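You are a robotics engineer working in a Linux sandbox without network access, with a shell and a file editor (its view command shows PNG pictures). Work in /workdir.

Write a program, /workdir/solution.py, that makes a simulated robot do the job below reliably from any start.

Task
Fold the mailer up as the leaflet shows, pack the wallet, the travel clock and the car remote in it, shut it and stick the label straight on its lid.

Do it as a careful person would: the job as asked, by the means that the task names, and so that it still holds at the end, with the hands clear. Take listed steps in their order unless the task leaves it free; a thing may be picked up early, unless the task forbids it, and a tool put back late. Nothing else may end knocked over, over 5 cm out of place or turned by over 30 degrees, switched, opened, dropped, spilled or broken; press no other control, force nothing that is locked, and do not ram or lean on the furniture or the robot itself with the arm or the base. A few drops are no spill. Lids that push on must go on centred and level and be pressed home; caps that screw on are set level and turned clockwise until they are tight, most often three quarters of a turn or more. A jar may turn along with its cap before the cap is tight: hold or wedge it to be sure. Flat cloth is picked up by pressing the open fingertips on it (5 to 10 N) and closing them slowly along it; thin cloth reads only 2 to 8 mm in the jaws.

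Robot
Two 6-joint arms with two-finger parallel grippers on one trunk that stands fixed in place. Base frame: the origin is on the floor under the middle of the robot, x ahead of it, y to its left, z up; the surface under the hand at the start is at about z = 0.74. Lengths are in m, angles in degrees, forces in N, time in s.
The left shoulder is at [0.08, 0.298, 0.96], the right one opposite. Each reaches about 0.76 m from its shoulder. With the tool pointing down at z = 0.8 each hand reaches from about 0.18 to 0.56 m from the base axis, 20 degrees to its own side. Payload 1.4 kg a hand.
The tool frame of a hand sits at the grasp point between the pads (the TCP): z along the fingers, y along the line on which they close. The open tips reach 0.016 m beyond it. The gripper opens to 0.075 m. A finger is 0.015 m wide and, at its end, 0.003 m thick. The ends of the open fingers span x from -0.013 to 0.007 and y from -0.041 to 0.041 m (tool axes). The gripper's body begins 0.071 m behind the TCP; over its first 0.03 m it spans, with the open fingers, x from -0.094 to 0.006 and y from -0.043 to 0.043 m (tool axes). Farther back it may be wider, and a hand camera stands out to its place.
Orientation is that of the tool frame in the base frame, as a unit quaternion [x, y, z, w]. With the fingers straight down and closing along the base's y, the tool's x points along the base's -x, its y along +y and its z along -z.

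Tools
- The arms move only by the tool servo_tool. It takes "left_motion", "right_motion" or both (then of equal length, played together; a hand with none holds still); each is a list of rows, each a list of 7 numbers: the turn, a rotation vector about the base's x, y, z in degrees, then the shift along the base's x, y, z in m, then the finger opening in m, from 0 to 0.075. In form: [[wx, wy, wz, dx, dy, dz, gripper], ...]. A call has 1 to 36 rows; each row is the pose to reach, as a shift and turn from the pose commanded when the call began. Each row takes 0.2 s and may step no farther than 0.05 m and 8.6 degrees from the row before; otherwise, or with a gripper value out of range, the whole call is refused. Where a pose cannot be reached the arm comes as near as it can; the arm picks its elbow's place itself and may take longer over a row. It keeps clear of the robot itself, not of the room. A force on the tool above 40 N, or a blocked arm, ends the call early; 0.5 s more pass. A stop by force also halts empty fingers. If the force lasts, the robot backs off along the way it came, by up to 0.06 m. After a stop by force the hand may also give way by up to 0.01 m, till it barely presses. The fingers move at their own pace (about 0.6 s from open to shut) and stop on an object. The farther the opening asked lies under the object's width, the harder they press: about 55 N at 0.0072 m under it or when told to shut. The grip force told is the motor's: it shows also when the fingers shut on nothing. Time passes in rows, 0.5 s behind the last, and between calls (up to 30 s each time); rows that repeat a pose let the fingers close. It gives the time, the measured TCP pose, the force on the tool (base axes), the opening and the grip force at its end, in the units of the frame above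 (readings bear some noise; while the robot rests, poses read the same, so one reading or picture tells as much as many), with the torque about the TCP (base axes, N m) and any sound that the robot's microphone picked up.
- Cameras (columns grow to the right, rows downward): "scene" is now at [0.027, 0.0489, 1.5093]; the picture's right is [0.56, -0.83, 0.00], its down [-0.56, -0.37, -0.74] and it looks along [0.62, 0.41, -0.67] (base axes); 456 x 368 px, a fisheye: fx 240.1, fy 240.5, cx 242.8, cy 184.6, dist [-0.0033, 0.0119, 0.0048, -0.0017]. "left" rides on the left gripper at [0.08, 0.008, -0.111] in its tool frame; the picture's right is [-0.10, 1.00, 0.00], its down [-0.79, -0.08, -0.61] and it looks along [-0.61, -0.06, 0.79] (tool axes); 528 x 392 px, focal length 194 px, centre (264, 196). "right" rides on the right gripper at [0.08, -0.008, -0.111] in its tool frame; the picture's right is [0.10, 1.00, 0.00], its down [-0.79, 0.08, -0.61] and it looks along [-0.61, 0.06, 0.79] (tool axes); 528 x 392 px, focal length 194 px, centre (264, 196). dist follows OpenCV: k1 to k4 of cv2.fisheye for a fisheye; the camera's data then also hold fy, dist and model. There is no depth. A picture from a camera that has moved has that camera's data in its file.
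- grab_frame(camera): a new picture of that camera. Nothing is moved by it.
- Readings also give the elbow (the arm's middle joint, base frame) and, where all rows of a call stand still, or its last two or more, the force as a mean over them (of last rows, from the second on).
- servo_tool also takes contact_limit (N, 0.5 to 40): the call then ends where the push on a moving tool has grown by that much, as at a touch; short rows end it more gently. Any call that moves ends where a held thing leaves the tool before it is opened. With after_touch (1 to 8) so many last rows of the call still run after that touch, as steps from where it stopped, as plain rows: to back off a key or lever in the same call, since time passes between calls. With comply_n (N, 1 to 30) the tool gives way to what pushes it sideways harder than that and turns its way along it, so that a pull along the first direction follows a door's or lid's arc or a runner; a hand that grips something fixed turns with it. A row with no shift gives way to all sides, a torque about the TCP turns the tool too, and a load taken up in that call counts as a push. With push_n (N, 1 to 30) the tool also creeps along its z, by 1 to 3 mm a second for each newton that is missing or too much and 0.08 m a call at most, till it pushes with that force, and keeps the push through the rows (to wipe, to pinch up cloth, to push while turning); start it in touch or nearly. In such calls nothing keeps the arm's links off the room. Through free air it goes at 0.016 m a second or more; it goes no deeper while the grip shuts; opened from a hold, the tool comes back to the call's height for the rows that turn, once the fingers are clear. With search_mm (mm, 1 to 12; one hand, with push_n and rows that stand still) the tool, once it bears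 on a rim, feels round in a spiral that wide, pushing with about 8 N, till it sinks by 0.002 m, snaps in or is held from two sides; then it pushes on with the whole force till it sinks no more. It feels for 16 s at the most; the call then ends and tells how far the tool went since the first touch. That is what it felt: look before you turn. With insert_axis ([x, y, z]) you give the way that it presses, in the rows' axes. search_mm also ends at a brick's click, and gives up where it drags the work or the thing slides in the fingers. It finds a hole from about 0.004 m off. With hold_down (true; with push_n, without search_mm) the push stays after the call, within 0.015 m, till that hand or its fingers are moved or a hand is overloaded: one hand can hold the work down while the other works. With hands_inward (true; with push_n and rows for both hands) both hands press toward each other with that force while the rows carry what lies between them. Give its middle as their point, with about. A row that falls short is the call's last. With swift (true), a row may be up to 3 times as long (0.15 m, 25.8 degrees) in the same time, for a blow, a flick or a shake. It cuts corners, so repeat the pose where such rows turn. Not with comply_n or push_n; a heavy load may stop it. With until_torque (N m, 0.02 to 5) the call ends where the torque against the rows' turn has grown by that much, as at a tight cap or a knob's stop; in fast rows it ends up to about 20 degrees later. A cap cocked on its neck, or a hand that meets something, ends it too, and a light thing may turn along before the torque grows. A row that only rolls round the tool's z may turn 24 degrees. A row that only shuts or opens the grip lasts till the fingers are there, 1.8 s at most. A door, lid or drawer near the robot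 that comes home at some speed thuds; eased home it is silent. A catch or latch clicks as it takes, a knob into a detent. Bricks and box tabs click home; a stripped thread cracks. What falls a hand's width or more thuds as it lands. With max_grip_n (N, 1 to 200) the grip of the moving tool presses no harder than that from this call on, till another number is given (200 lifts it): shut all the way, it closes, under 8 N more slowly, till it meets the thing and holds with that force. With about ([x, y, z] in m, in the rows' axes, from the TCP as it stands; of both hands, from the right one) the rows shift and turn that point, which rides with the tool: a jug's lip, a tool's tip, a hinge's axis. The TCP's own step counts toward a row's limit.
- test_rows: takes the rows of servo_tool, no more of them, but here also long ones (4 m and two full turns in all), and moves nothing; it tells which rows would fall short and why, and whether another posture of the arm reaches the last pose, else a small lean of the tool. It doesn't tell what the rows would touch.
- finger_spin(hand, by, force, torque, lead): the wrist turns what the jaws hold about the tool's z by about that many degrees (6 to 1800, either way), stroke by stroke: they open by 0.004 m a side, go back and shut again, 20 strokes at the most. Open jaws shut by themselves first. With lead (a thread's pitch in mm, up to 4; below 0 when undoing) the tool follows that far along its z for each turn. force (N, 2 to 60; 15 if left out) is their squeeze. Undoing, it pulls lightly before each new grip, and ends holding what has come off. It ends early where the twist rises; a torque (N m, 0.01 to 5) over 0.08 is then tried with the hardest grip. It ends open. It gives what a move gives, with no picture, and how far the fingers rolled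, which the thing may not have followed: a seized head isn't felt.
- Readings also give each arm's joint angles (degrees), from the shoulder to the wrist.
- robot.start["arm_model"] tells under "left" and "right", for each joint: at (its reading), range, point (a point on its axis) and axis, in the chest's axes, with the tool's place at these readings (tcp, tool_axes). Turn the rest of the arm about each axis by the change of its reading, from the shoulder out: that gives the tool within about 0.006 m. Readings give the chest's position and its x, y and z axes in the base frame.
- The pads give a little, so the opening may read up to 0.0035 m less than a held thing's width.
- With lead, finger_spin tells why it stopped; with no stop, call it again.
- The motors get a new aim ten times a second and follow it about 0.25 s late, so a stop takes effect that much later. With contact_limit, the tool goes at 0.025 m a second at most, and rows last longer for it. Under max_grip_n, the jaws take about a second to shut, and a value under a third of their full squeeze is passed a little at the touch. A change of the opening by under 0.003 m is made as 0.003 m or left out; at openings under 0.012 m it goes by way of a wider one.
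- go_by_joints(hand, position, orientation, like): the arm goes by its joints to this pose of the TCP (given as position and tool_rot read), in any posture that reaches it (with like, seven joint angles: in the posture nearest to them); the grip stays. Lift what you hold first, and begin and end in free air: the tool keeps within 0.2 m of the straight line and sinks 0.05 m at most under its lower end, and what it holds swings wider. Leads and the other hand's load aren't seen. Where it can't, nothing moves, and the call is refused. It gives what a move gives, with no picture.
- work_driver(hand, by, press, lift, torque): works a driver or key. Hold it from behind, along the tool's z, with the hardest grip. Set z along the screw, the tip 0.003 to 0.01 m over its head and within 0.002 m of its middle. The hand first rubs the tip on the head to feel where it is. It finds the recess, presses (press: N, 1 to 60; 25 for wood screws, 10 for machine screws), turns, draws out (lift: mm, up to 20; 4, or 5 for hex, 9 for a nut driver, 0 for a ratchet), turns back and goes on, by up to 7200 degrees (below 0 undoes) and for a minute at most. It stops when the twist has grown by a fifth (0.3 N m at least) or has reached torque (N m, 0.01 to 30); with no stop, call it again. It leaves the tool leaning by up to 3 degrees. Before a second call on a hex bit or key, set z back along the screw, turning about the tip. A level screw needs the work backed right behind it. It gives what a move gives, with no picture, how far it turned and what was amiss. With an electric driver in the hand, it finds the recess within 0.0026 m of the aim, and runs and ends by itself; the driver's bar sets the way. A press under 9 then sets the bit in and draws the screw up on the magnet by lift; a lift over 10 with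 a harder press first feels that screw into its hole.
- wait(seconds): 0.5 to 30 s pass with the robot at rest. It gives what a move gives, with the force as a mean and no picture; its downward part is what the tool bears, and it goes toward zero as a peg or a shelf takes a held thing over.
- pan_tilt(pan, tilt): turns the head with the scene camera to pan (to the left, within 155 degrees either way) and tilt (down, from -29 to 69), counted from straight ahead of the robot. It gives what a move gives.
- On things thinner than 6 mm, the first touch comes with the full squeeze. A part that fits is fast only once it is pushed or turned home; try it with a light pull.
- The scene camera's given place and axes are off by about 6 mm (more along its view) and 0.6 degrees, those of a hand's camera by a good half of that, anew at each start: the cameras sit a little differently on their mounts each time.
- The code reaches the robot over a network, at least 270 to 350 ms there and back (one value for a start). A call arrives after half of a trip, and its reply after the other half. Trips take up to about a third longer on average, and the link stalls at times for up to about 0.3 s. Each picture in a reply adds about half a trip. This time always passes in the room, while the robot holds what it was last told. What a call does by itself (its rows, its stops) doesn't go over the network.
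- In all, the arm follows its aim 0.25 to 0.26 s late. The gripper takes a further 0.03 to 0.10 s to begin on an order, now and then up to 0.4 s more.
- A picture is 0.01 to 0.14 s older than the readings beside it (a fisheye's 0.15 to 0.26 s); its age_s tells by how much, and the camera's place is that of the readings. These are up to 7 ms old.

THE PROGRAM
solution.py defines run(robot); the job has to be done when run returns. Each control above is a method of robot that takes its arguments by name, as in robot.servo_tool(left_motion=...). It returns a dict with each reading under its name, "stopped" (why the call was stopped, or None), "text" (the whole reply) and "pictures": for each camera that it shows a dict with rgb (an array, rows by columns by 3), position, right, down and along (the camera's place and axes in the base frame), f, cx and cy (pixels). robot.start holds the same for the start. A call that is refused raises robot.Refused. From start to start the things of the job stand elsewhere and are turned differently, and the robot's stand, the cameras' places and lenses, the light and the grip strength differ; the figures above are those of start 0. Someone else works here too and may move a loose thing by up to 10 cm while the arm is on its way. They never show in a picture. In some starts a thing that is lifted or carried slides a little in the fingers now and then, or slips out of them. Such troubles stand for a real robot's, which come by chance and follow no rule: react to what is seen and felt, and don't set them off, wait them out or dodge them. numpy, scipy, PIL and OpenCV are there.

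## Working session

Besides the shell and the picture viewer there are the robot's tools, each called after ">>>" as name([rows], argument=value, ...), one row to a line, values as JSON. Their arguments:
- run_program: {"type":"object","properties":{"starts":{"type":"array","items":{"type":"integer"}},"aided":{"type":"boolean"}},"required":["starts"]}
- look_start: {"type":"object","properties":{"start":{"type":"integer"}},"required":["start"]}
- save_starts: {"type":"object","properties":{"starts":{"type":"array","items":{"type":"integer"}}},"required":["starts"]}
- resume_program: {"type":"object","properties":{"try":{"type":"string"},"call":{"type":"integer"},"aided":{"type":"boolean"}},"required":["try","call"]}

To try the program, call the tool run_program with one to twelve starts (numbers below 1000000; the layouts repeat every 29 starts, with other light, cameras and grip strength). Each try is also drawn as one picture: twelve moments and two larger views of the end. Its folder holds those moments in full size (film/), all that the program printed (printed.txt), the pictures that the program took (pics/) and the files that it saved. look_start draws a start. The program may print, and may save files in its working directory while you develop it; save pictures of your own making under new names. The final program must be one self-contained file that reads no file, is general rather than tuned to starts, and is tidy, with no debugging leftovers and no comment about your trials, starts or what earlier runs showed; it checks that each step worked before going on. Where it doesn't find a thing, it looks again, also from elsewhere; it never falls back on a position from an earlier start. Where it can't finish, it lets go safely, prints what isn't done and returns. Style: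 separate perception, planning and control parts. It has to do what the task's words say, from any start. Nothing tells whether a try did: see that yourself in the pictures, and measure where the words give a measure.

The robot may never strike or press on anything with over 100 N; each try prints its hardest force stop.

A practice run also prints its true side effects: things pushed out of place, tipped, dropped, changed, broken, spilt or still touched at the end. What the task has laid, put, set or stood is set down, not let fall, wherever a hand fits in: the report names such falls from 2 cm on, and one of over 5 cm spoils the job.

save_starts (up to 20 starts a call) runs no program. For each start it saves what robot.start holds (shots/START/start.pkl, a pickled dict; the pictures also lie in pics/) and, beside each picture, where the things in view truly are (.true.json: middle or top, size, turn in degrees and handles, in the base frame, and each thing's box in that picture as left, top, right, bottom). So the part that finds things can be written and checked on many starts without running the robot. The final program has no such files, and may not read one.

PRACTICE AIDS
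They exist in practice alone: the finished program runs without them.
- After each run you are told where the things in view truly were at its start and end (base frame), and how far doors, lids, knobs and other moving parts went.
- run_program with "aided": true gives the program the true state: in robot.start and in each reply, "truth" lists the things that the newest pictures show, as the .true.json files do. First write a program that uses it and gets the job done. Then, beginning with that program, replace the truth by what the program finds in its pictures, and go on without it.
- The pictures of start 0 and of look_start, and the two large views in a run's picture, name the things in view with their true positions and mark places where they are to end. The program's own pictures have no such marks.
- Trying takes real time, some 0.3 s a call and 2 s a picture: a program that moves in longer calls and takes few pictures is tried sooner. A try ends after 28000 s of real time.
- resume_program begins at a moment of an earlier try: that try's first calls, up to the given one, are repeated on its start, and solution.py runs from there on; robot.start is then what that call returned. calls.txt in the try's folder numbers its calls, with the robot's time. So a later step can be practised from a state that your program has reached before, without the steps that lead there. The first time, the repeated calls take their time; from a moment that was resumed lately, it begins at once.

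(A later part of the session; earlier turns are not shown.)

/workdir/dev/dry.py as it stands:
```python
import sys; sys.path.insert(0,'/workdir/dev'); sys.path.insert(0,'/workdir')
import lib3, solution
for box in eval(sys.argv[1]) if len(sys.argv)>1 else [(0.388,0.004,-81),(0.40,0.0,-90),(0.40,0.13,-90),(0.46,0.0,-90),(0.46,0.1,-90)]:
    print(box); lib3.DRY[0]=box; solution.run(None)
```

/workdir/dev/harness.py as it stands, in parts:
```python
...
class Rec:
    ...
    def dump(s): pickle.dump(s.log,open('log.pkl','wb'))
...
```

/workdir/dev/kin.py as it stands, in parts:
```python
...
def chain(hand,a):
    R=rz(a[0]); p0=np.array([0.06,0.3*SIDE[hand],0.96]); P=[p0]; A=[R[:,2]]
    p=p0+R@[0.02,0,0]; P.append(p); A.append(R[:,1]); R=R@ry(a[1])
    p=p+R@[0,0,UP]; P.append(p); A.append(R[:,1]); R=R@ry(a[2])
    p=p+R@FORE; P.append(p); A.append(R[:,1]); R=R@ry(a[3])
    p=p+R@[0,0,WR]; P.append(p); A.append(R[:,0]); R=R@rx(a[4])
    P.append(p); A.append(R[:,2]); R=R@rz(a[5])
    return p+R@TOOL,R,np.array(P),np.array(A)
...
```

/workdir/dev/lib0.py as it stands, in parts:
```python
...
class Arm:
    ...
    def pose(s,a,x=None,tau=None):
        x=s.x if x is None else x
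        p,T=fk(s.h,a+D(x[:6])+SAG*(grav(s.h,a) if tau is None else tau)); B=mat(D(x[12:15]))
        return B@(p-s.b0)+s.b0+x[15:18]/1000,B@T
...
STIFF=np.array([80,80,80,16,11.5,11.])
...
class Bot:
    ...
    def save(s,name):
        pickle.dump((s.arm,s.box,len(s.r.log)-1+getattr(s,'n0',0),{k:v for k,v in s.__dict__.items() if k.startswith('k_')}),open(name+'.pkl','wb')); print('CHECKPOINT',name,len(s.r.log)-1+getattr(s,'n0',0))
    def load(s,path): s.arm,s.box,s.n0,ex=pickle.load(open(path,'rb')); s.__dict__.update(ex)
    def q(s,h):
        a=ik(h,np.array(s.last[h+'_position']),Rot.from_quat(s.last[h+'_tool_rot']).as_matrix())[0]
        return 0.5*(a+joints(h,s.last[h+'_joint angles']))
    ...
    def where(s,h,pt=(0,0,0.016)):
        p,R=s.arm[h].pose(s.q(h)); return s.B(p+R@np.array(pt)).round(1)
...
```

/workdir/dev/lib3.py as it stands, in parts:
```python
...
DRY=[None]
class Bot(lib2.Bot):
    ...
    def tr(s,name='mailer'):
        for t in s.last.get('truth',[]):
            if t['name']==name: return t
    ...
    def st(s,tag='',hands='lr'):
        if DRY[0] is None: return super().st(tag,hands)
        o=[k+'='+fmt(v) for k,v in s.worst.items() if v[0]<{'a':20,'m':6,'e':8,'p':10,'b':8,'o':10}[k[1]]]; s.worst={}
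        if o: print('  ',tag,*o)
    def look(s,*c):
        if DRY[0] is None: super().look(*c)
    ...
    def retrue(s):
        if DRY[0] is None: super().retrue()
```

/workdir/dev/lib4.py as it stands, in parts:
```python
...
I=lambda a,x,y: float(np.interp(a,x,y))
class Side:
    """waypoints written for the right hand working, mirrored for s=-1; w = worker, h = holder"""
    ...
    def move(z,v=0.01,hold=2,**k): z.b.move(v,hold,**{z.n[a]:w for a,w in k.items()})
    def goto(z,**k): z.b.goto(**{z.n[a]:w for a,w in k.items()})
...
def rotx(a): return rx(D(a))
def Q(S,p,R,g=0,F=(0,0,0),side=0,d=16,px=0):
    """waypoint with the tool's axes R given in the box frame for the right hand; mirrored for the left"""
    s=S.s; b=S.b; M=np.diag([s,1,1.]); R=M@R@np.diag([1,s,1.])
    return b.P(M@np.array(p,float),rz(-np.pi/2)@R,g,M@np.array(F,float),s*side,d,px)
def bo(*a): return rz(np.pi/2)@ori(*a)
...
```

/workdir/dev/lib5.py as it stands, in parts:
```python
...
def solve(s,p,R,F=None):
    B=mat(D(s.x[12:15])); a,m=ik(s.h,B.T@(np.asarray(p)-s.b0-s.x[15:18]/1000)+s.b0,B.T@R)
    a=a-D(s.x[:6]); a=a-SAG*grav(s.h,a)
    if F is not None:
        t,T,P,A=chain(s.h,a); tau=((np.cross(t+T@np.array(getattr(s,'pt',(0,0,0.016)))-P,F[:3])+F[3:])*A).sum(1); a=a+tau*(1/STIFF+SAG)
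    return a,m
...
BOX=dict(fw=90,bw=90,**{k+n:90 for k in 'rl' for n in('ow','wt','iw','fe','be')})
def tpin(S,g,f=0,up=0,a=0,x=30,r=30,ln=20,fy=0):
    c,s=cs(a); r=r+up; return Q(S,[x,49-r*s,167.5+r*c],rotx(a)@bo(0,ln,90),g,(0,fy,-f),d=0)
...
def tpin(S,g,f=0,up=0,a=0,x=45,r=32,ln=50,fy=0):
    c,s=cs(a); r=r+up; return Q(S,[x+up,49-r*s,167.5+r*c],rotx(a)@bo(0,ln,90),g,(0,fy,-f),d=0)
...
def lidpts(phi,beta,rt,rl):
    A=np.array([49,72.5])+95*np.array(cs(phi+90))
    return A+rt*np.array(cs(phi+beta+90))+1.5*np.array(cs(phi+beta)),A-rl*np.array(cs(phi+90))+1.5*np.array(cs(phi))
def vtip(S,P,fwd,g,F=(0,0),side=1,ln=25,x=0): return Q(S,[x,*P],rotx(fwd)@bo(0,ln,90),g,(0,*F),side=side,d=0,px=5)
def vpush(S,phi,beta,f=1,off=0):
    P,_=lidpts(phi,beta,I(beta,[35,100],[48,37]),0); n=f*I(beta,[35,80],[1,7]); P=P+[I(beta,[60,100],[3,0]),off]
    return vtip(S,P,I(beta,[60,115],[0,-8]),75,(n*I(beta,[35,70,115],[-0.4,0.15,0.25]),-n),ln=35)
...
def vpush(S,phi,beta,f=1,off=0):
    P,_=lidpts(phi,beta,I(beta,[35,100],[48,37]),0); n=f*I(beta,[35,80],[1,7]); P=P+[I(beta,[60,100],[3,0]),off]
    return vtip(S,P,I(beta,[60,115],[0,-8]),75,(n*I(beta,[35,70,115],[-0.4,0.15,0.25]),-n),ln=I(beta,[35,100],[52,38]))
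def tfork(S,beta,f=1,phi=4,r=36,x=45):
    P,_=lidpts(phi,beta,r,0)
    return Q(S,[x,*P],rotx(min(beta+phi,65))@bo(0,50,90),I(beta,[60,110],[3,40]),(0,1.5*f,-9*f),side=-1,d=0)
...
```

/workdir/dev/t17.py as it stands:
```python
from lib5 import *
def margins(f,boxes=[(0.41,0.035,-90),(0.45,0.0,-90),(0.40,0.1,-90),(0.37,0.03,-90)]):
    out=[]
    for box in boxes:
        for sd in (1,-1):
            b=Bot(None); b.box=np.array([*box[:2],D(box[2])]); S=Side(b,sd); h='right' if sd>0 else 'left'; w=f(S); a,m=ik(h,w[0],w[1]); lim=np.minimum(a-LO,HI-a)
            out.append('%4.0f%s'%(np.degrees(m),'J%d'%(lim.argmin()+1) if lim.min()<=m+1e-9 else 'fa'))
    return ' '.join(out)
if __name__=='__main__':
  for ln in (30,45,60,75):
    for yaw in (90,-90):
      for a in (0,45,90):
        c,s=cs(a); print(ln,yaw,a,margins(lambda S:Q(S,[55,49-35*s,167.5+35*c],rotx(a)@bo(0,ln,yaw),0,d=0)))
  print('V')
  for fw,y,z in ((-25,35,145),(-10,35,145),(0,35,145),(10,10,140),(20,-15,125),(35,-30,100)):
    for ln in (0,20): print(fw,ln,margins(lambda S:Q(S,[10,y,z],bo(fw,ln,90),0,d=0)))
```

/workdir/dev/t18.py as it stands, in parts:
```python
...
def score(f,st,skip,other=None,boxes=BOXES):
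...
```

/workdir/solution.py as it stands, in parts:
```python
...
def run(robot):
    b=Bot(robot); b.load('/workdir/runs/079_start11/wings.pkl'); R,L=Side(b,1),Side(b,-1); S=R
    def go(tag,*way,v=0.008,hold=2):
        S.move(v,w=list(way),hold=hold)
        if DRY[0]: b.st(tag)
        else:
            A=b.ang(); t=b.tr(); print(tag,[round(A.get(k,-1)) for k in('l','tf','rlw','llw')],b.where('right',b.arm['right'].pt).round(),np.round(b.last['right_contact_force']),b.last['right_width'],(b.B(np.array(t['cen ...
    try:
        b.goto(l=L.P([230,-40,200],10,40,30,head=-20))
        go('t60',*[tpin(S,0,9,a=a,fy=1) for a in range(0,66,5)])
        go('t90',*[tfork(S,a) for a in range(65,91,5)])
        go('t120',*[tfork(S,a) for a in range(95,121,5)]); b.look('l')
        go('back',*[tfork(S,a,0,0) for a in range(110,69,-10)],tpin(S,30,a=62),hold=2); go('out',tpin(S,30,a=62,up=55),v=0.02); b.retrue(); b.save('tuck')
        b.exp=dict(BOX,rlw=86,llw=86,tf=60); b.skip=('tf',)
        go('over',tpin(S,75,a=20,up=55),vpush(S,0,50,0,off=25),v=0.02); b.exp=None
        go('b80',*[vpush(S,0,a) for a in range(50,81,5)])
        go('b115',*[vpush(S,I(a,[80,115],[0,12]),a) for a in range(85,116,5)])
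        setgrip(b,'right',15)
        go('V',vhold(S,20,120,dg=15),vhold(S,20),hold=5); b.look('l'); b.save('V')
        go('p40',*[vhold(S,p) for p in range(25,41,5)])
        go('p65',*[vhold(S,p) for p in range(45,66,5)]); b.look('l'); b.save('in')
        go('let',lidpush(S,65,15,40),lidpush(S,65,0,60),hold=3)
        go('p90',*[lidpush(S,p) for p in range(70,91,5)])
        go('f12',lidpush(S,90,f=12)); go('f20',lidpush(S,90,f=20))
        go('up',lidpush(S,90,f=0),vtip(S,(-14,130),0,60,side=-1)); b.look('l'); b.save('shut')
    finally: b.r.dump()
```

```bash
cd /workdir; cat >> dev/lib5.py <<'E'
def wpin(S,g,f=0,up=0,aw=82,u=38,v=42,fw=52,fy=0):
    c,s=cs(aw); R=rz(D(90-aw))@bo(fw,0,0)
    return Q(S,np.array([87+u*c,49-u*s,72.5+v])-up*R[:,2],R,g,(0,fy,-f),d=0)
E
cat > dev/t19.py <<'E'
from lib5 import *
from t17 import margins
from t18 import score
for fw in (35,45,55,65):
  for u,v in ((42,40),(42,50),(35,45)):
   for aw in (82,72):
    f=lambda S: wpin(S,3,fw=fw,u=u,v=v,aw=aw); o=[]
    for tf in (90,105,120,135):
      w=score(f,dict(BOX,rlw=aw,llw=86,tf=tf),('rlw',),lambda S: tfork(S,tf,phi=0)); o.append(fmt(w['b'])+' '+fmt(w['aa']) if 'b' in w else '')
    print(fw,u,v,aw,margins(f),'p',fmt(w['p']) if 'p' in w else '',*o)
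E
cd dev; python3 t19.py
```

```text
35 42 40 82   63J3   53J3   66J3   66J3   64J4   44J3   55J3   45J3 p 99: 0:f+/tf 80:/ 0:f+/tf 80:/ 0:f+/tf 80:/ 0:f-/rlw 80:/
35 42 40 72   60J3   51J3   64J3   64J3   70J4   43J3   52J3   43J3 p 99: 0:f+/rlw 80:/ 0:f+/rlw 80:/ 0:f+/rlw 80:/ 0:f+/rlw 80:/
35 42 50 82   65J3   54J3   68J3   68J3   62J4   45J3   56J3   47J3 p 99: 0:f+/tf 80:/ 0:f+/tf 80:/ 1:f+/tf 80:/ 2:f+/rlw 80:/
35 42 50 72   62J3   52J3   65J3   65J3   67J4   44J3   53J3   44J3 p 99: 2:f+/rlw 80:/ 2:f+/rlw 80:/ 2:f+/rlw 80:/ 2:f+/rlw 80:/
35 35 45 82   66J3   55J3   69J3   69J3   63J4   46J3   57J3   47J3 p 99: 0:f+/rlw 80:/ 0:f+/rlw 80:/ 0:f+/rlw 80:/ 0:f+/rlw 80:/
35 35 45 72   63J3   53J3   67J3   67J3   68J4   45J3   54J3   45J3 p 99: 0:f+/rlw 80:/ 0:f+/rlw 80:/ 0:f+/rlw 80:/ 0:f+/rlw 80:/
45 42 40 82   52J3   41J3   54J3   54J3   60J5   32J3   45J3   35J3 p 99:cam 0:f+/tf 80:/ 0:f-/rlw 80:/ 0:f-/rlw 80:/ 0:f-/rlw 80:/
45 42 40 72   48J3   39J3   52J3   52J3   58J3   32J3   41J3   32J3 p 99: 0:f-/rlw 80:/ 0:f-/rlw 80:/ 0:f-/rlw 80:/ 0:f-/rlw 80:/
45 42 50 82   53J3   42J3   55J3   55J3   60J5   33J3   46J3   36J3 p 99: 0:f+/tf 80:/ 0:f+/tf 80:/ 2:f+/tf 80:/ 6:f+/tf 80:/
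45 42 50 72   49J3   40J3   53J3   53J3   59J3   33J3   42J3   33J3 p 99: 6:f+/tf 80:/ 6:f+/rlw 80:/ 6:f+/rlw 80:/ 6:f+/rlw 80:/
45 35 45 82   54J3   43J3   56J3   56J3   60J5   34J3   47J3   37J3 p 99: 0:f+/rlw 80:/ 0:f+/rlw 80:/ 0:f+/rlw 80:/ 0:f+/rlw 80:/
45 35 45 72   51J3   41J3   54J3   54J3   61J3   34J3   43J3   34J3 p 99: 0:f-/rlw 80:/ 0:f-/rlw 80:/ 0:f-/rlw 80:/ 0:f-/rlw 80:/
55 42 40 82   42J3   31J3   44J3   44J3   53J5   22J3   35J3   25J3 p 96:cam 0:f-/rlw 80:/ 0:f-/rlw 80:/ 0:f-/rlw 80:/ 0:f-/rlw 80:/
55 42 40 72   38J3   28J3   41J3   41J3   48J3   21J3   30J3   22J3 p 99: 1:f+/rlw 80:/ 1:f+/rlw 80:/ 1:f+/rlw 80:/ 1:f+/rlw 80:/
55 42 50 82   43J3   32J3   44J3   44J3   53J5   23J3   36J3   26J3 p 96:cam 2:f+/tf 80:/ 3:f+/tf 80:/ 4:f+/tf 80:/ 5:f+/rlw 80:/
55 42 50 72   39J3   29J3   41J3   41J3   49J3   22J3   31J3   23J3 p 99: 5:f+/rlw 80:/ 5:f+/rlw 80:/ 5:f+/rlw 80:/ 5:f+/rlw 80:/
55 35 45 82   44J3   33J3   46J3   46J3   54J5   24J3   37J3   27J3 p 99: 0:f+/tf 80:/ 0:f+/tf 80:/ 0:f-/rlw 80:/ 0:f-/rlw 80:/
55 35 45 72   40J3   30J3   43J3   43J3   50J3   23J3   32J3   23J3 p 99: 0:f+/rlw 80:/ 0:f+/rlw 80:/ 0:f+/rlw 80:/ 0:f+/rlw 80:/
65 42 40 82   34J3   22J3   35J3   35J3   45J3   13J3   27J3   16J3 p 82:j4 2:f+/rlw 80:/ 2:f+/rlw 80:/ 2:f+/rlw 80:/ 2:f+/rlw 80:/
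65 42 40 72   29J3   19J3   32J3   32J3   39J3   12J3   21J3   12J3 p 83:j4 0:f+/rlw 80:/ 0:f+/rlw 80:/ 0:f+/rlw 80:/ 0:f+/rlw 80:/
65 42 50 82   34J3   23J3   35J3   35J3   46J3   13J3   28J3   17J3 p 92:j4 6:f+/tf 80:/ 6:f+/tf 80:/ 6:f-/rlw 80:/ 6:f-/rlw 80:/
65 42 50 72   29J3   20J3   32J3   32J3   39J3   12J3   22J3   13J3 p 93:j4 6:f+/rlw 80:/ 6:f+/rlw 80:/ 6:f+/rlw 80:/ 6:f+/rlw 80:/
65 35 45 82   35J3   24J3   37J3   37J3   47J3   14J3   28J3   18J3 p 89:j4 0:f-/rlw 80:/ 0:f-/rlw 80:/ 0:f-/rlw 80:/ 0:f-/rlw 80:/
65 35 45 72   31J3   21J3   33J3   33J3   41J3   14J3   23J3   14J3 p 90:j4 0:f-/rlw 80:/ 0:f-/rlw 80:/ 0:f-/rlw 80:/ 0:f-/rlw 80:/
```

```bash
cd /workdir; cat >> dev/lib5.py <<'E'
def wpin(S,g,f=0,up=0,aw=76,u=42,v=52,fw=55,fy=0):
    c,s=cs(aw); R=rz(D(90-aw))@bo(fw,0,0)
    return Q(S,np.array([87+u*c,49-u*s,72.5+v])-up*R[:,2],R,g,(0,fy,-f),d=0)
def tfork(S,beta,f=1,phi=2,r=36,x=45):
    P,_=lidpts(phi,beta,r,0); c,s=cs(beta)
    return Q(S,[x,*P],rotx(min(beta+phi,65))@bo(0,50,90),I(beta,[60,110],[3,40]),(0,-4*f*c,-8.5*f*s),side=-1,d=0)
E
python3 - <<'E'
s=open('/workdir/solution.py').read()
s=s.replace("""        b.goto(l=L.P([230,-40,200],10,40,30,head=-20))
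""","""        b.goto(l=L.P([230,-40,200],10,40,30,head=-20))
        b.exp=dict(BOX,rlw=86,llw=83); b.skip=('llw',)
        L.goto(w=wpin(L,25,up=90,aw=83)); L.move(w=[wpin(L,25,aw=83)],hold=0); L.move(w=[wpin(L,0,aw=83)],hold=4); L.move(w=[wpin(L,0,2)]); b.st('wpin'); b.exp=None
""")
s=s.replace("go('t120',*[tfork(S,a) for a in range(95,121,5)])","go('t120',*[tfork(S,a) for a in range(95,126,5)])")
s=s.replace("b.retrue(); b.save('tuck')","b.save('tuck')")
s=s.replace("go('b115',*[vpush(S,I(a,[80,115],[0,12]),a) for a in range(85,116,5)])","go('b115',*[vpush(S,2,a) for a in range(85,116,5)])")
s=s.replace("""        go('V',vhold(S,20,120,dg=15),vhold(S,20),hold=5); b.look('l'); b.save('V')
""","""        go('V',vhold(S,5,120,dg=15),vhold(S,5),hold=5); b.look('l'); b.save('V')
        L.move(w=[wpin(L,0,aw=83)],hold=0); L.move(w=[wpin(L,25,aw=83)],hold=3); L.move(0.02,w=[wpin(L,25,up=90,aw=83)],hold=0);  b.goto(l=L.P([230,-40,200],10,40,30,head=-20))
        go('p20',*[vhold(S,p) for p in range(10,21,5)])
""")
open('/workdir/solution.py','w').write(s)
E
cat >> dev/lib5.py <<'E'
def vhold(S,phi,beta=125,rt=35,f=4,dg=0):
    P,B=lidpts(phi,beta,rt,rt-3); d=B-P; return vtip(S,P,np.degrees(np.arctan2(d[1],d[0])),np.hypot(*d)+dg,(0,-f*I(phi,[5,25],[0.3,1])),ln=I(phi,[5,50],[55,28]))
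E
python3 dev/dry.py "[(0.41,0.035,-89)]"
```

```text
(0.41, 0.035, -89)
   wpin lb=2:f+/llw rb=0:f+/tf
   over lb=1:f-/llw
```

>>> resume_program(try="079_start11", call=270, aided=true)

```text
start 11: the program ran to its end; ended at 792 s after 31 calls; force stops 0; side effects: none; picture: runs/082_start11/film.png
truly, at the start (base frame, m): mailer middle [0.388, 0.004, 0.741], turned -81.0 degrees; wallet middle [0.401, 0.49, 0.748], turned 153.0 degrees; mailer inside top [0.392, 0.005, 0.743], turned -81.0 degrees; travel clock middle [0.325, 0.33, 0.748], turned 50.0 degrees; car remote middle [0.535, -0.195, 0.748], turned 34.0 degrees; label middle [0.376, -0.354, 0.815], turned -106.0 degrees; mailer left inner wall middle [0.355, 0.213, 0.741], turned to -0.0 degrees (shut 90.0, open 0.0); mailer left wall top middle [0.361, 0.175, 0.741], turned to -0.0 degrees (shut 90.0, open 0.0); mailer left outer wall middle [0.367, 0.137, 0.741], turned to -0.0 degrees (shut 90.0, open 0.0); label feeder middle [0.422, -0.367, 0.777], turned -106.0 degrees; mailer left back ear middle [0.451, 0.133, 0.741], turned to 0.0 degrees (shut 90.0, open 0.0); mailer left front ear middle [0.288, 0.107, 0.741], turned to -0.0 degrees (shut 90.0, open 0.0); mailer left lid wing middle [0.534, 0.142, 0.741], turned to 0.0 degrees (shut 90.0, open 0.0); mailer back wall middle [0.471, 0.018, 0.741], turned to -0.0 degrees (shut 90.0, open 0.0); mailer front wall middle [0.305, -0.009, 0.741], turned to 0.0 degrees (shut 90.0, open 0.0); mailer lid middle [0.553, 0.031, 0.741], turned to -0.0 degrees (shut 90.0, open 0.0)
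truly, at the end (base frame, m): mailer middle [0.264, 0.126, 0.741], turned -131.0 degrees; wallet middle [0.401, 0.49, 0.748], turned 153.0 degrees; mailer inside top [0.267, 0.124, 0.743], turned -131.0 degrees; travel clock middle [0.325, 0.33, 0.748], turned 50.0 degrees; car remote middle [0.535, -0.195, 0.748], turned 34.0 degrees; mailer lid middle [0.297, 0.098, 0.86], turned to 4.4 degrees (shut 90.0, open 0.0); mailer left lid wing middle [0.336, 0.184, 0.856], turned to 82.5 degrees (shut 90.0, open 0.0); mailer tuck flap middle [0.277, 0.116, 0.93], turned to 38.7 degrees (shut 90.0, open 0.0); mailer back wall middle [0.301, 0.095, 0.777], turned to 91.0 degrees (shut 90.0, open 0.0); mailer right lid wing middle [0.217, 0.044, 0.856], turned to 76.3 degrees (shut 90.0, open 0.0); mailer left wall top middle [0.326, 0.199, 0.812], turned to 92.9 degrees (shut 90.0, open 0.0); mailer right back ear middle [0.223, 0.037, 0.775], turned to 89.4 degrees (shut 90.0, open 0.0); mailer right wall top middle [0.202, 0.054, 0.812], turned to 93.8 degrees (shut 90.0, open 0.0); mailer left outer wall middle [0.328, 0.201, 0.777], turned to 89.6 degrees (shut 90.0, open 0.0); mailer left inner wall middle [0.324, 0.196, 0.778], turned to 86.5 degrees (shut 90.0, open 0.0); mailer right outer wall middle [0.2, 0.052, 0.777], turned to 89.6 degrees (shut 90.0, open 0.0)
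truly, parts that move: mailer left inner wall turns from 90 (shut) to 0 (open) degrees: -0 at the start, -0 to 86.5 on the way, 86.5 at the end; mailer left wall top turns from 90 (shut) to 0 (open) degrees: -0 at the start, -0 to 93.3 on the way, 92.9 at the end; mailer left outer wall turns from 90 (shut) to 0 (open) degrees: -0 at the start, -0 to 89.6 on the way, 89.6 at the end; mailer left back ear turns from 90 (shut) to 0 (open) degrees: 0 at the start, 0 to 0 on the way, 0 at the end; mailer left front ear turns from 90 (shut) to 0 (open) degrees: -0 at the start, -0 to 89.4 on the way, 89.4 at the end; mailer left lid wing turns from 90 (shut) to 0 (open) degrees: 0 at the start, 0 to 107.9 on the way, 82.5 at the end; mailer back wall turns from 90 (shut) to 0 (open) degrees: -0 at the start, -0 to 91.1 on the way, 91 at the end; mailer front wall turns from 90 (shut) to 0 (open) degrees: 0 at the start, 0 to 90 on the way, 90 at the end
wpin l [-99   0 116] [2 2 1] r [ 48  47 189] [ 1 -2  8] bw=90 fw=90 liw=86 llw=75 low=90 lwt=93 rlw=86 rwt=91 [ 0 -3  2] 0 0
t60 [-1, 66, 86, 75] [ 49.  21. 173.] [2. 2. 8.] 0.0019 (array([ 1., -3.,  2.]), 0) 
t90 [-1, 69, 86, 78] [ 47.   9. 171.] [ 0. -0.  9.] 0.0259 (array([-0., -9.,  1.]), 0) 
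t120 [-1, 70, 77, 78] [ 48.  23. 167.] [-2.  0.  9.] 0.0408 (array([-0., -9.,  2.]), 1) 
back [-1, 39, 76, 83] [ 47.  19. 181.] [-0. -0. -1.] 0.0299 (array([ -6., -15.,   2.]), 0) 
out [-1, 39, 76, 83] [103. -31. 205.] [0. 0. 0.] 0.0299 (array([ -6., -15.,   2.]), 0) 
CHECKPOINT tuck 281
over [-1, 39, 76, 83] [  2.  13. 220.] [-2. -1. -0.] 0.0749 (array([ -6., -15.,   2.]), 0) 
b80 [-1, 39, 76, 83] [  9.  31. 166.] [ 0. -1.  7.] 0.0747 (array([ -6., -15.,   2.]), 0) 
b115 [-1, 39, 76, 83] [  9.  32. 164.] [-1. -3. 13.] 0.0749 (array([ -6., -15.,   1.]), 0) 
V [-1, 39, 76, 102] [  5.  10. 136.] [5. 3. 0.] 0.0355 (array([-29., -37.,   2.]), 0) 
CHECKPOINT V 287
p20 [2, 38, 76, 83] [ 13. -10. 114.] [-1.  0. -1.] 0.0325 (array([-31., -46.,   2.]), 0) 
p40 [6, 38, 76, 83] [ 12. -31.  94.] [1. 1. 2.] 0.0323 (array([-52., -87.,   1.]), 0) 
p65 [17, 40, 76, 82] [-18. -18. 107.] [ 1. -4. 12.] 0.0339 (array([ -73., -102.,    1.]), 0) 
CHECKPOINT in 295
let [4, 39, 76, 82] [ 15. -23.  76.] [-2. -1.  0.] 0.0598 (array([ -95., -147.,    1.]), 0) 
p90 [4, 39, 76, 82] [ 17. -31.  48.] [ 0. -0.  1.] 0.0598 (array([ -95., -147.,    1.]), 0) 
f12 [4, 39, 76, 82] [ 38. -51.  22.] [-0.  1.  1.] 0.0598 (array([ -95., -147.,    1.]), 0) 
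f20 [4, 39, 76, 82] [ 58. -73.   1.] [ 0. -0.  2.] 0.0598 (array([ -95., -147.,    1.]), 0) 
up [4, 39, 76, 82] [  3. -17. 125.] [ 1. -0. -0.] 0.0598 (array([ -95., -147.,    1.]), 0) 
CHECKPOINT shut 301
```

```bash
cd /workdir; cat >> dev/lib5.py <<'E'
def vpush(S,phi,beta,f=1,off=0,r=47):
    P,_=lidpts(phi,beta,r,0); n=f*I(beta,[38,70],[1,7.5]); P=P+[I(beta,[50,90],[2,0]),off]; c,s=cs(beta)
    return vtip(S,P,I(beta,[60,115],[0,-8]),75,(-0.6*n*c,-n*max(s,0.9)),ln=I(beta,[35,100],[52,48]))
def vhold(S,phi,beta=125,rt=45,f=4,dg=0,n=0):
    P,B=lidpts(phi,beta,rt,rt-12); d=B-P; return vtip(S,P,np.degrees(np.arctan2(d[1],d[0])),np.hypot(*d)+dg,(0.3*n,-n-f*I(phi,[5,25],[0.3,1])),ln=I(phi,[5,50],[50,28]))
E
cat > solution.py <<'E'
import sys; sys.path.insert(0,'/workdir/dev')
from lib5 import *
def run(robot):
    b=Bot(robot); b.load('/workdir/runs/079_start11/wings.pkl'); R,L=Side(b,1),Side(b,-1); S=R
    def go(tag,*way,v=0.008,hold=2):
        S.move(v,w=list(way),hold=hold)
        if DRY[0]: b.st(tag)
        else:
            A=b.ang(); t=b.tr(); print(tag,[round(A.get(k,-1)) for k in('l','tf','rlw','llw')],b.where('right',b.arm['right'].pt).round(),np.round(b.last['right_contact_force']),b.last['right_width'],(b.B(np.array(t['centre'])).round(),t['tilt']) if t else '',b.last.get('heard',''))
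    try:
        b.goto(l=L.P([230,-40,200],10,40,30,head=-20))
        L.goto(w=wpin(L,25,up=90,aw=83)); L.move(w=[wpin(L,25,aw=83)],hold=0); L.move(w=[wpin(L,0,aw=83)],hold=4); L.move(w=[wpin(L,0,2)])
        go('t70',*[tpin(S,0,6,a=a) for a in range(0,71,5)])
        go('back',*[tpin(S,0,0,a=a) for a in range(65,44,-5)],tpin(S,30,a=45),hold=2); go('out',tpin(S,30,a=45,up=55),v=0.02); b.save('tuck')
        b.exp=dict(BOX,rlw=86,llw=76,tf=38); b.skip=('tf','llw')
        go('over',tpin(S,75,a=20,up=55),vpush(S,0,38,0,off=25),v=0.02); b.exp=None
        go('b60',*[vpush(S,0,a) for a in range(40,61,5)])
        go('b90',*[vpush(S,0,a) for a in range(65,91,5)])
        go('b125',*[vpush(S,0,a) for a in range(95,126,5)]); b.look('l'); b.save('b125')
        go('V',*[vhold(S,0,125,dg=d,n=I(d,[0,10],[0,7])) for d in (30,25,20,15,10,5,0,-4)],hold=3); b.look('l'); b.save('V')
        L.move(w=[wpin(L,0,aw=83)],hold=0); L.move(w=[wpin(L,25,aw=83)],hold=3); L.move(0.02,w=[wpin(L,25,up=90,aw=83)],hold=0);  b.goto(l=L.P([230,-40,200],10,40,30,head=-20))
        go('p20',*[vhold(S,p,dg=-4) for p in range(5,21,5)])
        go('p40',*[vhold(S,p,dg=-4) for p in range(25,41,5)])
        go('p60',*[vhold(S,p,dg=-4) for p in range(45,61,5)]); b.look('l'); b.save('in')
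    finally: b.r.dump()
E
python3 dev/dry.py "[(0.41,0.035,-89)]"
```

```text
(0.41, 0.035, -89)
   over lb=5:f+/llw
```

>>> resume_program(try="079_start11", call=270, aided=true)

```text
start 11: the program ran to its end; ended at 773 s after 23 calls; force stops 0; side effects: post box lid is still touched; post box flap is still touched; picture: runs/083_start11/film.png
truly, at the start (base frame, m): mailer middle [0.388, 0.004, 0.741], turned -81.0 degrees; wallet middle [0.401, 0.49, 0.748], turned 153.0 degrees; mailer inside top [0.392, 0.005, 0.743], turned -81.0 degrees; travel clock middle [0.325, 0.33, 0.748], turned 50.0 degrees; car remote middle [0.535, -0.195, 0.748], turned 34.0 degrees; label middle [0.376, -0.354, 0.815], turned -106.0 degrees; mailer left inner wall middle [0.355, 0.213, 0.741], turned to -0.0 degrees (shut 90.0, open 0.0); mailer left wall top middle [0.361, 0.175, 0.741], turned to -0.0 degrees (shut 90.0, open 0.0); mailer left outer wall middle [0.367, 0.137, 0.741], turned to -0.0 degrees (shut 90.0, open 0.0); label feeder middle [0.422, -0.367, 0.777], turned -106.0 degrees; mailer left back ear middle [0.451, 0.133, 0.741], turned to 0.0 degrees (shut 90.0, open 0.0); mailer left front ear middle [0.288, 0.107, 0.741], turned to -0.0 degrees (shut 90.0, open 0.0); mailer left lid wing middle [0.534, 0.142, 0.741], turned to 0.0 degrees (shut 90.0, open 0.0); mailer back wall middle [0.471, 0.018, 0.741], turned to -0.0 degrees (shut 90.0, open 0.0); mailer front wall middle [0.305, -0.009, 0.741], turned to 0.0 degrees (shut 90.0, open 0.0); mailer lid middle [0.553, 0.031, 0.741], turned to -0.0 degrees (shut 90.0, open 0.0)
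truly, at the end (base frame, m): mailer middle [0.39, 0.038, 0.741], turned -91.0 degrees; wallet middle [0.401, 0.49, 0.748], turned 153.0 degrees; travel clock middle [0.325, 0.33, 0.748], turned 50.0 degrees; car remote middle [0.535, -0.195, 0.748], turned 34.0 degrees; mailer tuck flap middle [0.375, 0.038, 0.844], turned to 147.6 degrees (shut 90.0, open 0.0); mailer lid middle [0.402, 0.038, 0.844], turned to 47.7 degrees (shut 90.0, open 0.0); mailer right lid wing middle [0.384, -0.049, 0.824], turned to 88.5 degrees (shut 90.0, open 0.0); mailer front wall middle [0.341, 0.039, 0.777], turned to 90.0 degrees (shut 90.0, open 0.0); mailer back wall middle [0.438, 0.037, 0.777], turned to 91.1 degrees (shut 90.0, open 0.0); mailer right wall top middle [0.388, -0.057, 0.812], turned to 91.3 degrees (shut 90.0, open 0.0); mailer right inner wall middle [0.388, -0.053, 0.778], turned to 88.2 degrees (shut 90.0, open 0.0); mailer left lid wing middle [0.387, 0.126, 0.824], turned to 88.5 degrees (shut 90.0, open 0.0); mailer right front ear middle [0.361, -0.057, 0.775], turned to 89.4 degrees (shut 90.0, open 0.0); mailer right outer wall middle [0.388, -0.06, 0.777], turned to 89.6 degrees (shut 90.0, open 0.0); mailer left wall top middle [0.391, 0.133, 0.812], turned to 93.2 degrees (shut 90.0, open 0.0); mailer left inner wall middle [0.391, 0.13, 0.778], turned to 86.2 degrees (shut 90.0, open 0.0)
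truly, parts that move: mailer left inner wall turns from 90 (shut) to 0 (open) degrees: -0 at the start, -0 to 86.2 on the way, 86.2 at the end; mailer left wall top turns from 90 (shut) to 0 (open) degrees: -0 at the start, -0 to 93.3 on the way, 93.2 at the end; mailer left outer wall turns from 90 (shut) to 0 (open) degrees: -0 at the start, -0 to 89.6 on the way, 89.6 at the end; mailer left back ear turns from 90 (shut) to 0 (open) degrees: 0 at the start, 0 to 0 on the way, 0 at the end; mailer left front ear turns from 90 (shut) to 0 (open) degrees: -0 at the start, -0 to 89.4 on the way, 89.4 at the end; mailer left lid wing turns from 90 (shut) to 0 (open) degrees: 0 at the start, 0 to 88.5 on the way, 88.5 at the end; mailer back wall turns from 90 (shut) to 0 (open) degrees: -0 at the start, -0 to 91.1 on the way, 91.1 at the end; mailer front wall turns from 90 (shut) to 0 (open) degrees: 0 at the start, 0 to 90 on the way, 90 at the end
t70 [-1, 71, 86, 76] [ 49.  19. 172.] [4. 3. 3.] 0.0019 (array([ 3., -5.,  2.]), 0) 
back [-1, 35, 86, 76] [ 48.  25. 185.] [ 0.  0. -1.] 0.0301 (array([ 3., -5.,  2.]), 0) 
out [-1, 35, 86, 76] [103. -16. 225.] [ 0.  2. -1.] 0.0301 (array([ 3., -5.,  2.]), 0) 
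CHECKPOINT tuck 278
over [-1, 35, 86, 76] [  2.  20. 226.] [-2. -1. -0.] 0.0746 (array([ 2., -5.,  2.]), 0) 
b60 [-1, 71, 86, 76] [  3.   6. 183.] [2. 1. 4.] 0.0746 (array([ 2., -5.,  2.]), 0) 
b90 [-1, 118, 86, 76] [ 14. -11. 139.] [-7. -3.  1.] 0.0747 (array([ 2., -5.,  2.]), 0) 
b125 [-1, 148, 86, 75] [ 16.  12. 114.] [-1.  1.  2.] 0.0747 (array([ 3., -4.,  2.]), 0) 
CHECKPOINT b125 283
V [-1, 143, 86, 80] [  8.   5. 126.] [ 2.  0. -1.] 0.036 (array([-3., -9.,  2.]), 0) 
CHECKPOINT V 285
p20 [8, 144, 86, 83] [  6. -12. 117.] [2. 1. 2.] 0.0358 (array([ -5., -16.,   1.]), 0) 
p40 [25, 148, 86, 86] [  4. -24.  97.] [2. 0. 3.] 0.036 (array([ -7., -20.,   2.]), 0) 
p60 [48, 148, 88, 88] [  3. -31.  73.] [1. 0. 5.] 0.0362 (array([ -7., -21.,   1.]), 0) 
CHECKPOINT in 293
```

```bash
cd /workdir; cat >> dev/lib5.py <<'E'
def vpush(S,phi,beta,f=1,off=0,r=42):
    P,_=lidpts(phi,beta,r,0); n=f*I(beta,[38,70],[1,6]); c,s=cs(beta); P=P+[I(beta,[50,90],[2,0]),0]+off*np.array([c,s])
    return vtip(S,P,I(beta,[60,115],[0,-8]),75,(-0.6*n*c,-n*max(s,0.9)),ln=I(beta,[35,100],[52,48]))
def vhold(S,phi,beta=138,rt=38,f=4,dg=0,n=0):
    P,B=lidpts(phi,beta,rt,rt-3); d=B-P; return vtip(S,P,np.degrees(np.arctan2(d[1],d[0])),np.hypot(*d)+dg,(0.3*n,-n-f*I(phi,[5,25],[0.3,1])),ln=I(phi,[5,50],[50,28]))
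def lidpush(S,phi,fwd=0,g=60,f=5,rl=35): return vtip(S,lidpts(phi,0,0,rl)[1],fwd,g,(0,-f),side=-1)
E
cat > solution.py <<'E'
import sys; sys.path.insert(0,'/workdir/dev')
from lib5 import *
def run(robot):
    b=Bot(robot); b.load('/workdir/runs/083_start11/tuck.pkl'); R,L=Side(b,1),Side(b,-1); S=R
    def go(tag,*way,v=0.008,hold=2):
        S.move(v,w=list(way),hold=hold)
        if DRY[0]: b.st(tag)
        else:
            A=b.ang(); t=b.tr(); print(tag,[round(A.get(k,-1)) for k in('l','tf','rlw','llw')],b.where('right',b.arm['right'].pt).round(),np.round(b.last['right_contact_force']),b.last['right_width'],(b.B(np.array(t['centre'])).round(),t['tilt']) if t else '',b.last.get('heard',''))
    try:
        go('over',tpin(S,75,a=20,up=55),vpush(S,0,15,0,off=20,r=85),vpush(S,0,38,0,off=15),v=0.02)
        go('b60',*[vpush(S,0,a) for a in range(40,61,5)])
        go('b125',*[vpush(S,0,a) for a in range(65,126,5)])
        go('V',*[vhold(S,0,dg=d,n=I(d,[0,10],[0,4])) for d in (45,36,28,20,15,10,5,0)],hold=3); b.look('l'); b.save('V')
        L.move(w=[wpin(L,0,aw=83)],hold=0); L.move(w=[wpin(L,25,aw=83)],hold=3); L.move(0.02,w=[wpin(L,25,up=90,aw=83)],hold=0);  b.goto(l=L.P([230,-40,200],10,40,30,head=-20))
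        go('p40',*[vhold(S,p) for p in range(5,41,5)])
        go('p70',*[vhold(S,p) for p in range(45,71,5)]); b.look('l'); b.save('in')
        go('let',lidpush(S,70,40,34),lidpush(S,70,25,40),lidpush(S,70,12,50),lidpush(S,70,0,60),hold=3)
        go('p90',*[lidpush(S,p) for p in range(75,91,5)])
        go('f12',lidpush(S,90,f=12)); go('f20',lidpush(S,90,f=20))
        go('up',lidpush(S,90,f=0),vtip(S,(-14,130),0,60,side=-1)); b.look('l'); b.save('shut')
    finally: b.r.dump()
E
python3 dev/dry.py "[(0.41,0.035,-89)]"
```

```text
(0.41, 0.035, -89)
```

>>> resume_program(try="083_start11", call=278, aided=true)

```text
start 11: the program ran to its end; ended at 786 s after 18 calls; force stops 0; side effects: post box lid is still touched; post box flap is still touched; picture: runs/084_start11/film.png
truly, at the start (base frame, m): mailer middle [0.388, 0.004, 0.741], turned -81.0 degrees; wallet middle [0.401, 0.49, 0.748], turned 153.0 degrees; mailer inside top [0.392, 0.005, 0.743], turned -81.0 degrees; travel clock middle [0.325, 0.33, 0.748], turned 50.0 degrees; car remote middle [0.535, -0.195, 0.748], turned 34.0 degrees; label middle [0.376, -0.354, 0.815], turned -106.0 degrees; mailer left inner wall middle [0.355, 0.213, 0.741], turned to -0.0 degrees (shut 90.0, open 0.0); mailer left wall top middle [0.361, 0.175, 0.741], turned to -0.0 degrees (shut 90.0, open 0.0); mailer left outer wall middle [0.367, 0.137, 0.741], turned to -0.0 degrees (shut 90.0, open 0.0); label feeder middle [0.422, -0.367, 0.777], turned -106.0 degrees; mailer left back ear middle [0.451, 0.133, 0.741], turned to 0.0 degrees (shut 90.0, open 0.0); mailer left front ear middle [0.288, 0.107, 0.741], turned to -0.0 degrees (shut 90.0, open 0.0); mailer left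 lid wing middle [0.534, 0.142, 0.741], turned to 0.0 degrees (shut 90.0, open 0.0); mailer back wall middle [0.471, 0.018, 0.741], turned to -0.0 degrees (shut 90.0, open 0.0); mailer front wall middle [0.305, -0.009, 0.741], turned to 0.0 degrees (shut 90.0, open 0.0); mailer lid middle [0.553, 0.031, 0.741], turned to -0.0 degrees (shut 90.0, open 0.0)
truly, at the end (base frame, m): mailer middle [0.351, 0.029, 0.783], turned -91.0 degrees; wallet middle [0.401, 0.49, 0.748], turned 153.0 degrees; mailer inside top [0.355, 0.029, 0.785], turned -91.0 degrees; travel clock middle [0.325, 0.33, 0.748], turned 50.0 degrees; car remote middle [0.535, -0.195, 0.748], turned 34.0 degrees; mailer lid middle [0.377, 0.029, 0.899], turned to 23.0 degrees (shut 90.0, open 0.0); mailer tuck flap middle [0.348, 0.03, 0.91], turned to 138.8 degrees (shut 90.0, open 0.0); mailer back wall middle [0.398, 0.029, 0.82], turned to 90.8 degrees (shut 90.0, open 0.0); mailer right lid wing middle [0.353, -0.059, 0.887], turned to 86.0 degrees (shut 90.0, open 0.0); mailer front wall middle [0.301, 0.03, 0.817], turned to 90.0 degrees (shut 90.0, open 0.0); mailer right wall top middle [0.348, -0.066, 0.855], turned to 91.2 degrees (shut 90.0, open 0.0); mailer left lid wing middle [0.355, 0.119, 0.886], turned to 84.9 degrees (shut 90.0, open 0.0); mailer right inner wall middle [0.349, -0.062, 0.82], turned to 88.2 degrees (shut 90.0, open 0.0); mailer left wall top middle [0.35, 0.125, 0.854], turned to 93.2 degrees (shut 90.0, open 0.0); mailer right outer wall middle [0.349, -0.069, 0.819], turned to 89.6 degrees (shut 90.0, open 0.0); mailer left inner wall middle [0.351, 0.121, 0.819], turned to 86.3 degrees (shut 90.0, open 0.0)
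truly, parts that move: mailer left inner wall turns from 90 (shut) to 0 (open) degrees: -0 at the start, -0 to 86.3 on the way, 86.3 at the end; mailer left wall top turns from 90 (shut) to 0 (open) degrees: -0 at the start, -0 to 93.3 on the way, 93.2 at the end; mailer left outer wall turns from 90 (shut) to 0 (open) degrees: -0 at the start, -0 to 89.6 on the way, 89.6 at the end; mailer left back ear turns from 90 (shut) to 0 (open) degrees: 0 at the start, 0 to 0 on the way, 0 at the end; mailer left front ear turns from 90 (shut) to 0 (open) degrees: -0 at the start, -0 to 89.4 on the way, 89.4 at the end; mailer left lid wing turns from 90 (shut) to 0 (open) degrees: 0 at the start, 0 to 88.6 on the way, 84.9 at the end; mailer back wall turns from 90 (shut) to 0 (open) degrees: -0 at the start, -0 to 91.1 on the way, 90.8 at the end; mailer front wall turns from 90 (shut) to 0 (open) degrees: 0 at the start, 0 to 90 on the way, 90 at the end
over [-1, 35, 86, 76] [  2.  36. 205.] [1. 0. 0.] 0.0746 (array([ 2., -5.,  2.]), 0) 
b60 [-1, 62, 86, 79] [  2.  13. 184.] [4. 0. 4.] 0.0746 (array([-0., -9.,  2.]), 0) 
b125 [-1, 147, 86, 78] [ 10.  14. 127.] [4. 2. 3.] 0.0749 (array([-0., -8.,  2.]), 0) 
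V [-1, 152, 86, 77] [  8.  16. 121.] [ 2.  0. -1.] 0.0291 (array([-0., -6.,  2.]), 0) 
CHECKPOINT V 283
p40 [20, 156, 86, 83] [  6. -17. 100.] [2. 0. 3.] 0.0291 (array([ -2., -23.,   1.]), 0) 
p70 [54, 156, 89, 89] [  5. -24.  69.] [-1. -1.  5.] 0.0293 (array([ -3., -23.,   1.]), 0) 
CHECKPOINT in 290
let [27, 134, 87, 87] [ 3. -2. 89.] [1. 0. 3.] 0.0584 (array([ -3., -41.,   1.]), 0) 
p90 [32, 140, 88, 88] [ 2.  2. 77.] [ 1. -0.  7.] 0.0584 (array([ -3., -41.,   1.]), 0) 
f12 [33, 142, 88, 88] [ 3.  2. 71.] [ 2. -0. 13.] 0.0589 (array([ -3., -42.,   1.]), 0) 
f20 [33, 141, 88, 88] [ 4. -1. 66.] [ 1. -1. 21.] 0.059 (array([ -3., -42.,   1.]), 0) 
up [23, 139, 86, 85] [  6. -15. 123.] [ 0. -0. -2.] 0.0582 (array([  2., -60.,  43.]), 1) 
CHECKPOINT shut 296
```

```bash
cd /workdir; cat >> dev/lib5.py <<'E'
def actual(b,h):
    """true place of the working point, with the links' give under the load that the command's offset implies"""
    A=b.arm[h]; q=b.q(h); tau=(A.cmd-A.sg*LAG-q)*STIFF; p,R=A.pose(q-SAG*tau); return p+R@A.pt
def trim(b,h,wp,axes=(0,1,2),n=3,tol=2,fmax=12,gain=0.8):
    """corrects the force that goes with the waypoint till the point is there"""
    wp=list(wp); A=b.arm[h]; M=rz(b.box[2])[:,list(axes)]
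    for i in range(n if DRY[0] is None else 0):
        e=M.T@(wp[0]+wp[1]@wp[4]-actual(b,h))
        if np.linalg.norm(e)<tol/1000: break
        t,T,P,Ax=chain(h,A.des); J=np.cross(Ax,t+T@wp[4]-P)@M; C=J.T@(J*(1/STIFF+SAG)[:,None])
        F=wp[3]+gain*M@np.linalg.solve(C,e); wp[3]=F*min(1,fmax/np.linalg.norm(F)); b.move(hold=2,**{h[0]:[wp]})
    return rz(b.box[2]).T@wp[3]
def vpush(S,phi,beta,f=1,off=0,r=42):
    P,_=lidpts(phi,beta,r,0); n=f*I(beta,[38,70],[1,5.5]); c,s=cs(beta); P=P+[I(beta,[50,90],[2,0]),0]+off*np.array([c,s])
    return vtip(S,P,I(beta,[60,115],[0,-8]),75,(-0.8*n*c,-n*s),ln=I(beta,[35,100],[52,48]))
def vhold(S,phi,beta=122,rt=34,f=4,dg=0,n=0,up=0):
    P,B=lidpts(phi,beta,rt,rt-12); d=B-P; return vtip(S,P+[0,up],np.degrees(np.arctan2(d[1],d[0])),np.hypot(*d)+dg,(0.3*n,-n-f*I(phi,[0,20],[0,1])),ln=I(phi,[5,50],[48,28]))
def lidpush(S,phi,fwd=0,g=60,f=5,rl=24): return vtip(S,lidpts(phi,0,0,rl)[1],fwd,g,(0,-f),side=-1)
E
cat > solution.py <<'E'
import sys; sys.path.insert(0,'/workdir/dev')
from lib5 import *
def run(robot):
    b=Bot(robot); b.load('/workdir/runs/083_start11/tuck.pkl'); R,L=Side(b,1),Side(b,-1); S=R
    def go(tag,*way,v=0.008,hold=2,ax=None):
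        S.move(v,w=list(way),hold=hold); F=np.zeros(3)
        if ax: F=trim(b,'right',way[-1],ax)
        if DRY[0]: b.st(tag)
        else:
            A=b.ang(); t=b.tr(); print(tag,[round(A.get(k,-1)) for k in('l','tf','rlw','llw')],b.B(way[-1][0]+way[-1][1]@way[-1][4]).round(),b.B(actual(b,'right')).round(),F.round(1),b.last['right_width'],b.B(np.array(t['centre'])).round() if t else '',b.last.get('heard',''))
        return F
    try:
        go('over',tpin(S,75,a=20,up=55),vpush(S,0,15,0,off=20,r=85),vpush(S,0,38,0,off=15),v=0.02)
        go('b125',*[vpush(S,0,a) for a in range(40,141,5)])
        go('off',*[vpush(S,0,a,0) for a in range(130,79,-10)],vpush(S,0,80,0,off=8,r=34))
        go('b115',*[vpush(S,0,a,I(a,[80,120],[0,0.5]),r=34) for a in range(80,116,5)],ax=(1,2))
        go('V',*[vhold(S,0,dg=d,n=I(d,[0,10],[0,2.5])) for d in (36,28,20,15,10,5,0)],hold=3); b.look('l'); b.save('V')
        L.move(w=[wpin(L,0,aw=83)],hold=0); L.move(w=[wpin(L,25,aw=83)],hold=3); L.move(0.02,w=[wpin(L,25,up=90,aw=83)],hold=0);  b.goto(l=L.P([230,-40,200],10,40,30,head=-20))
        go('p40',*[vhold(S,p) for p in range(5,41,5)])
        F=go('p70',*[vhold(S,p) for p in range(45,71,5)],ax=(2,)); b.look('l'); b.save('in'); f=-F[2]
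        go('let',lidpush(S,70,20,38,f),lidpush(S,70,10,48,f),lidpush(S,70,0,60,f),hold=3)
        go('p90',*[lidpush(S,p,f=f) for p in range(75,91,5)])
        go('f12',lidpush(S,90,f=12)); go('f20',lidpush(S,90,f=20))
        go('up',lidpush(S,90,f=0),vtip(S,(-14,130),0,60,side=-1)); b.look('l'); b.save('shut')
    finally: b.r.dump()
E
python3 dev/dry.py "[(0.41,0.035,-89)]"
```

```text
(0.41, 0.035, -89)
```

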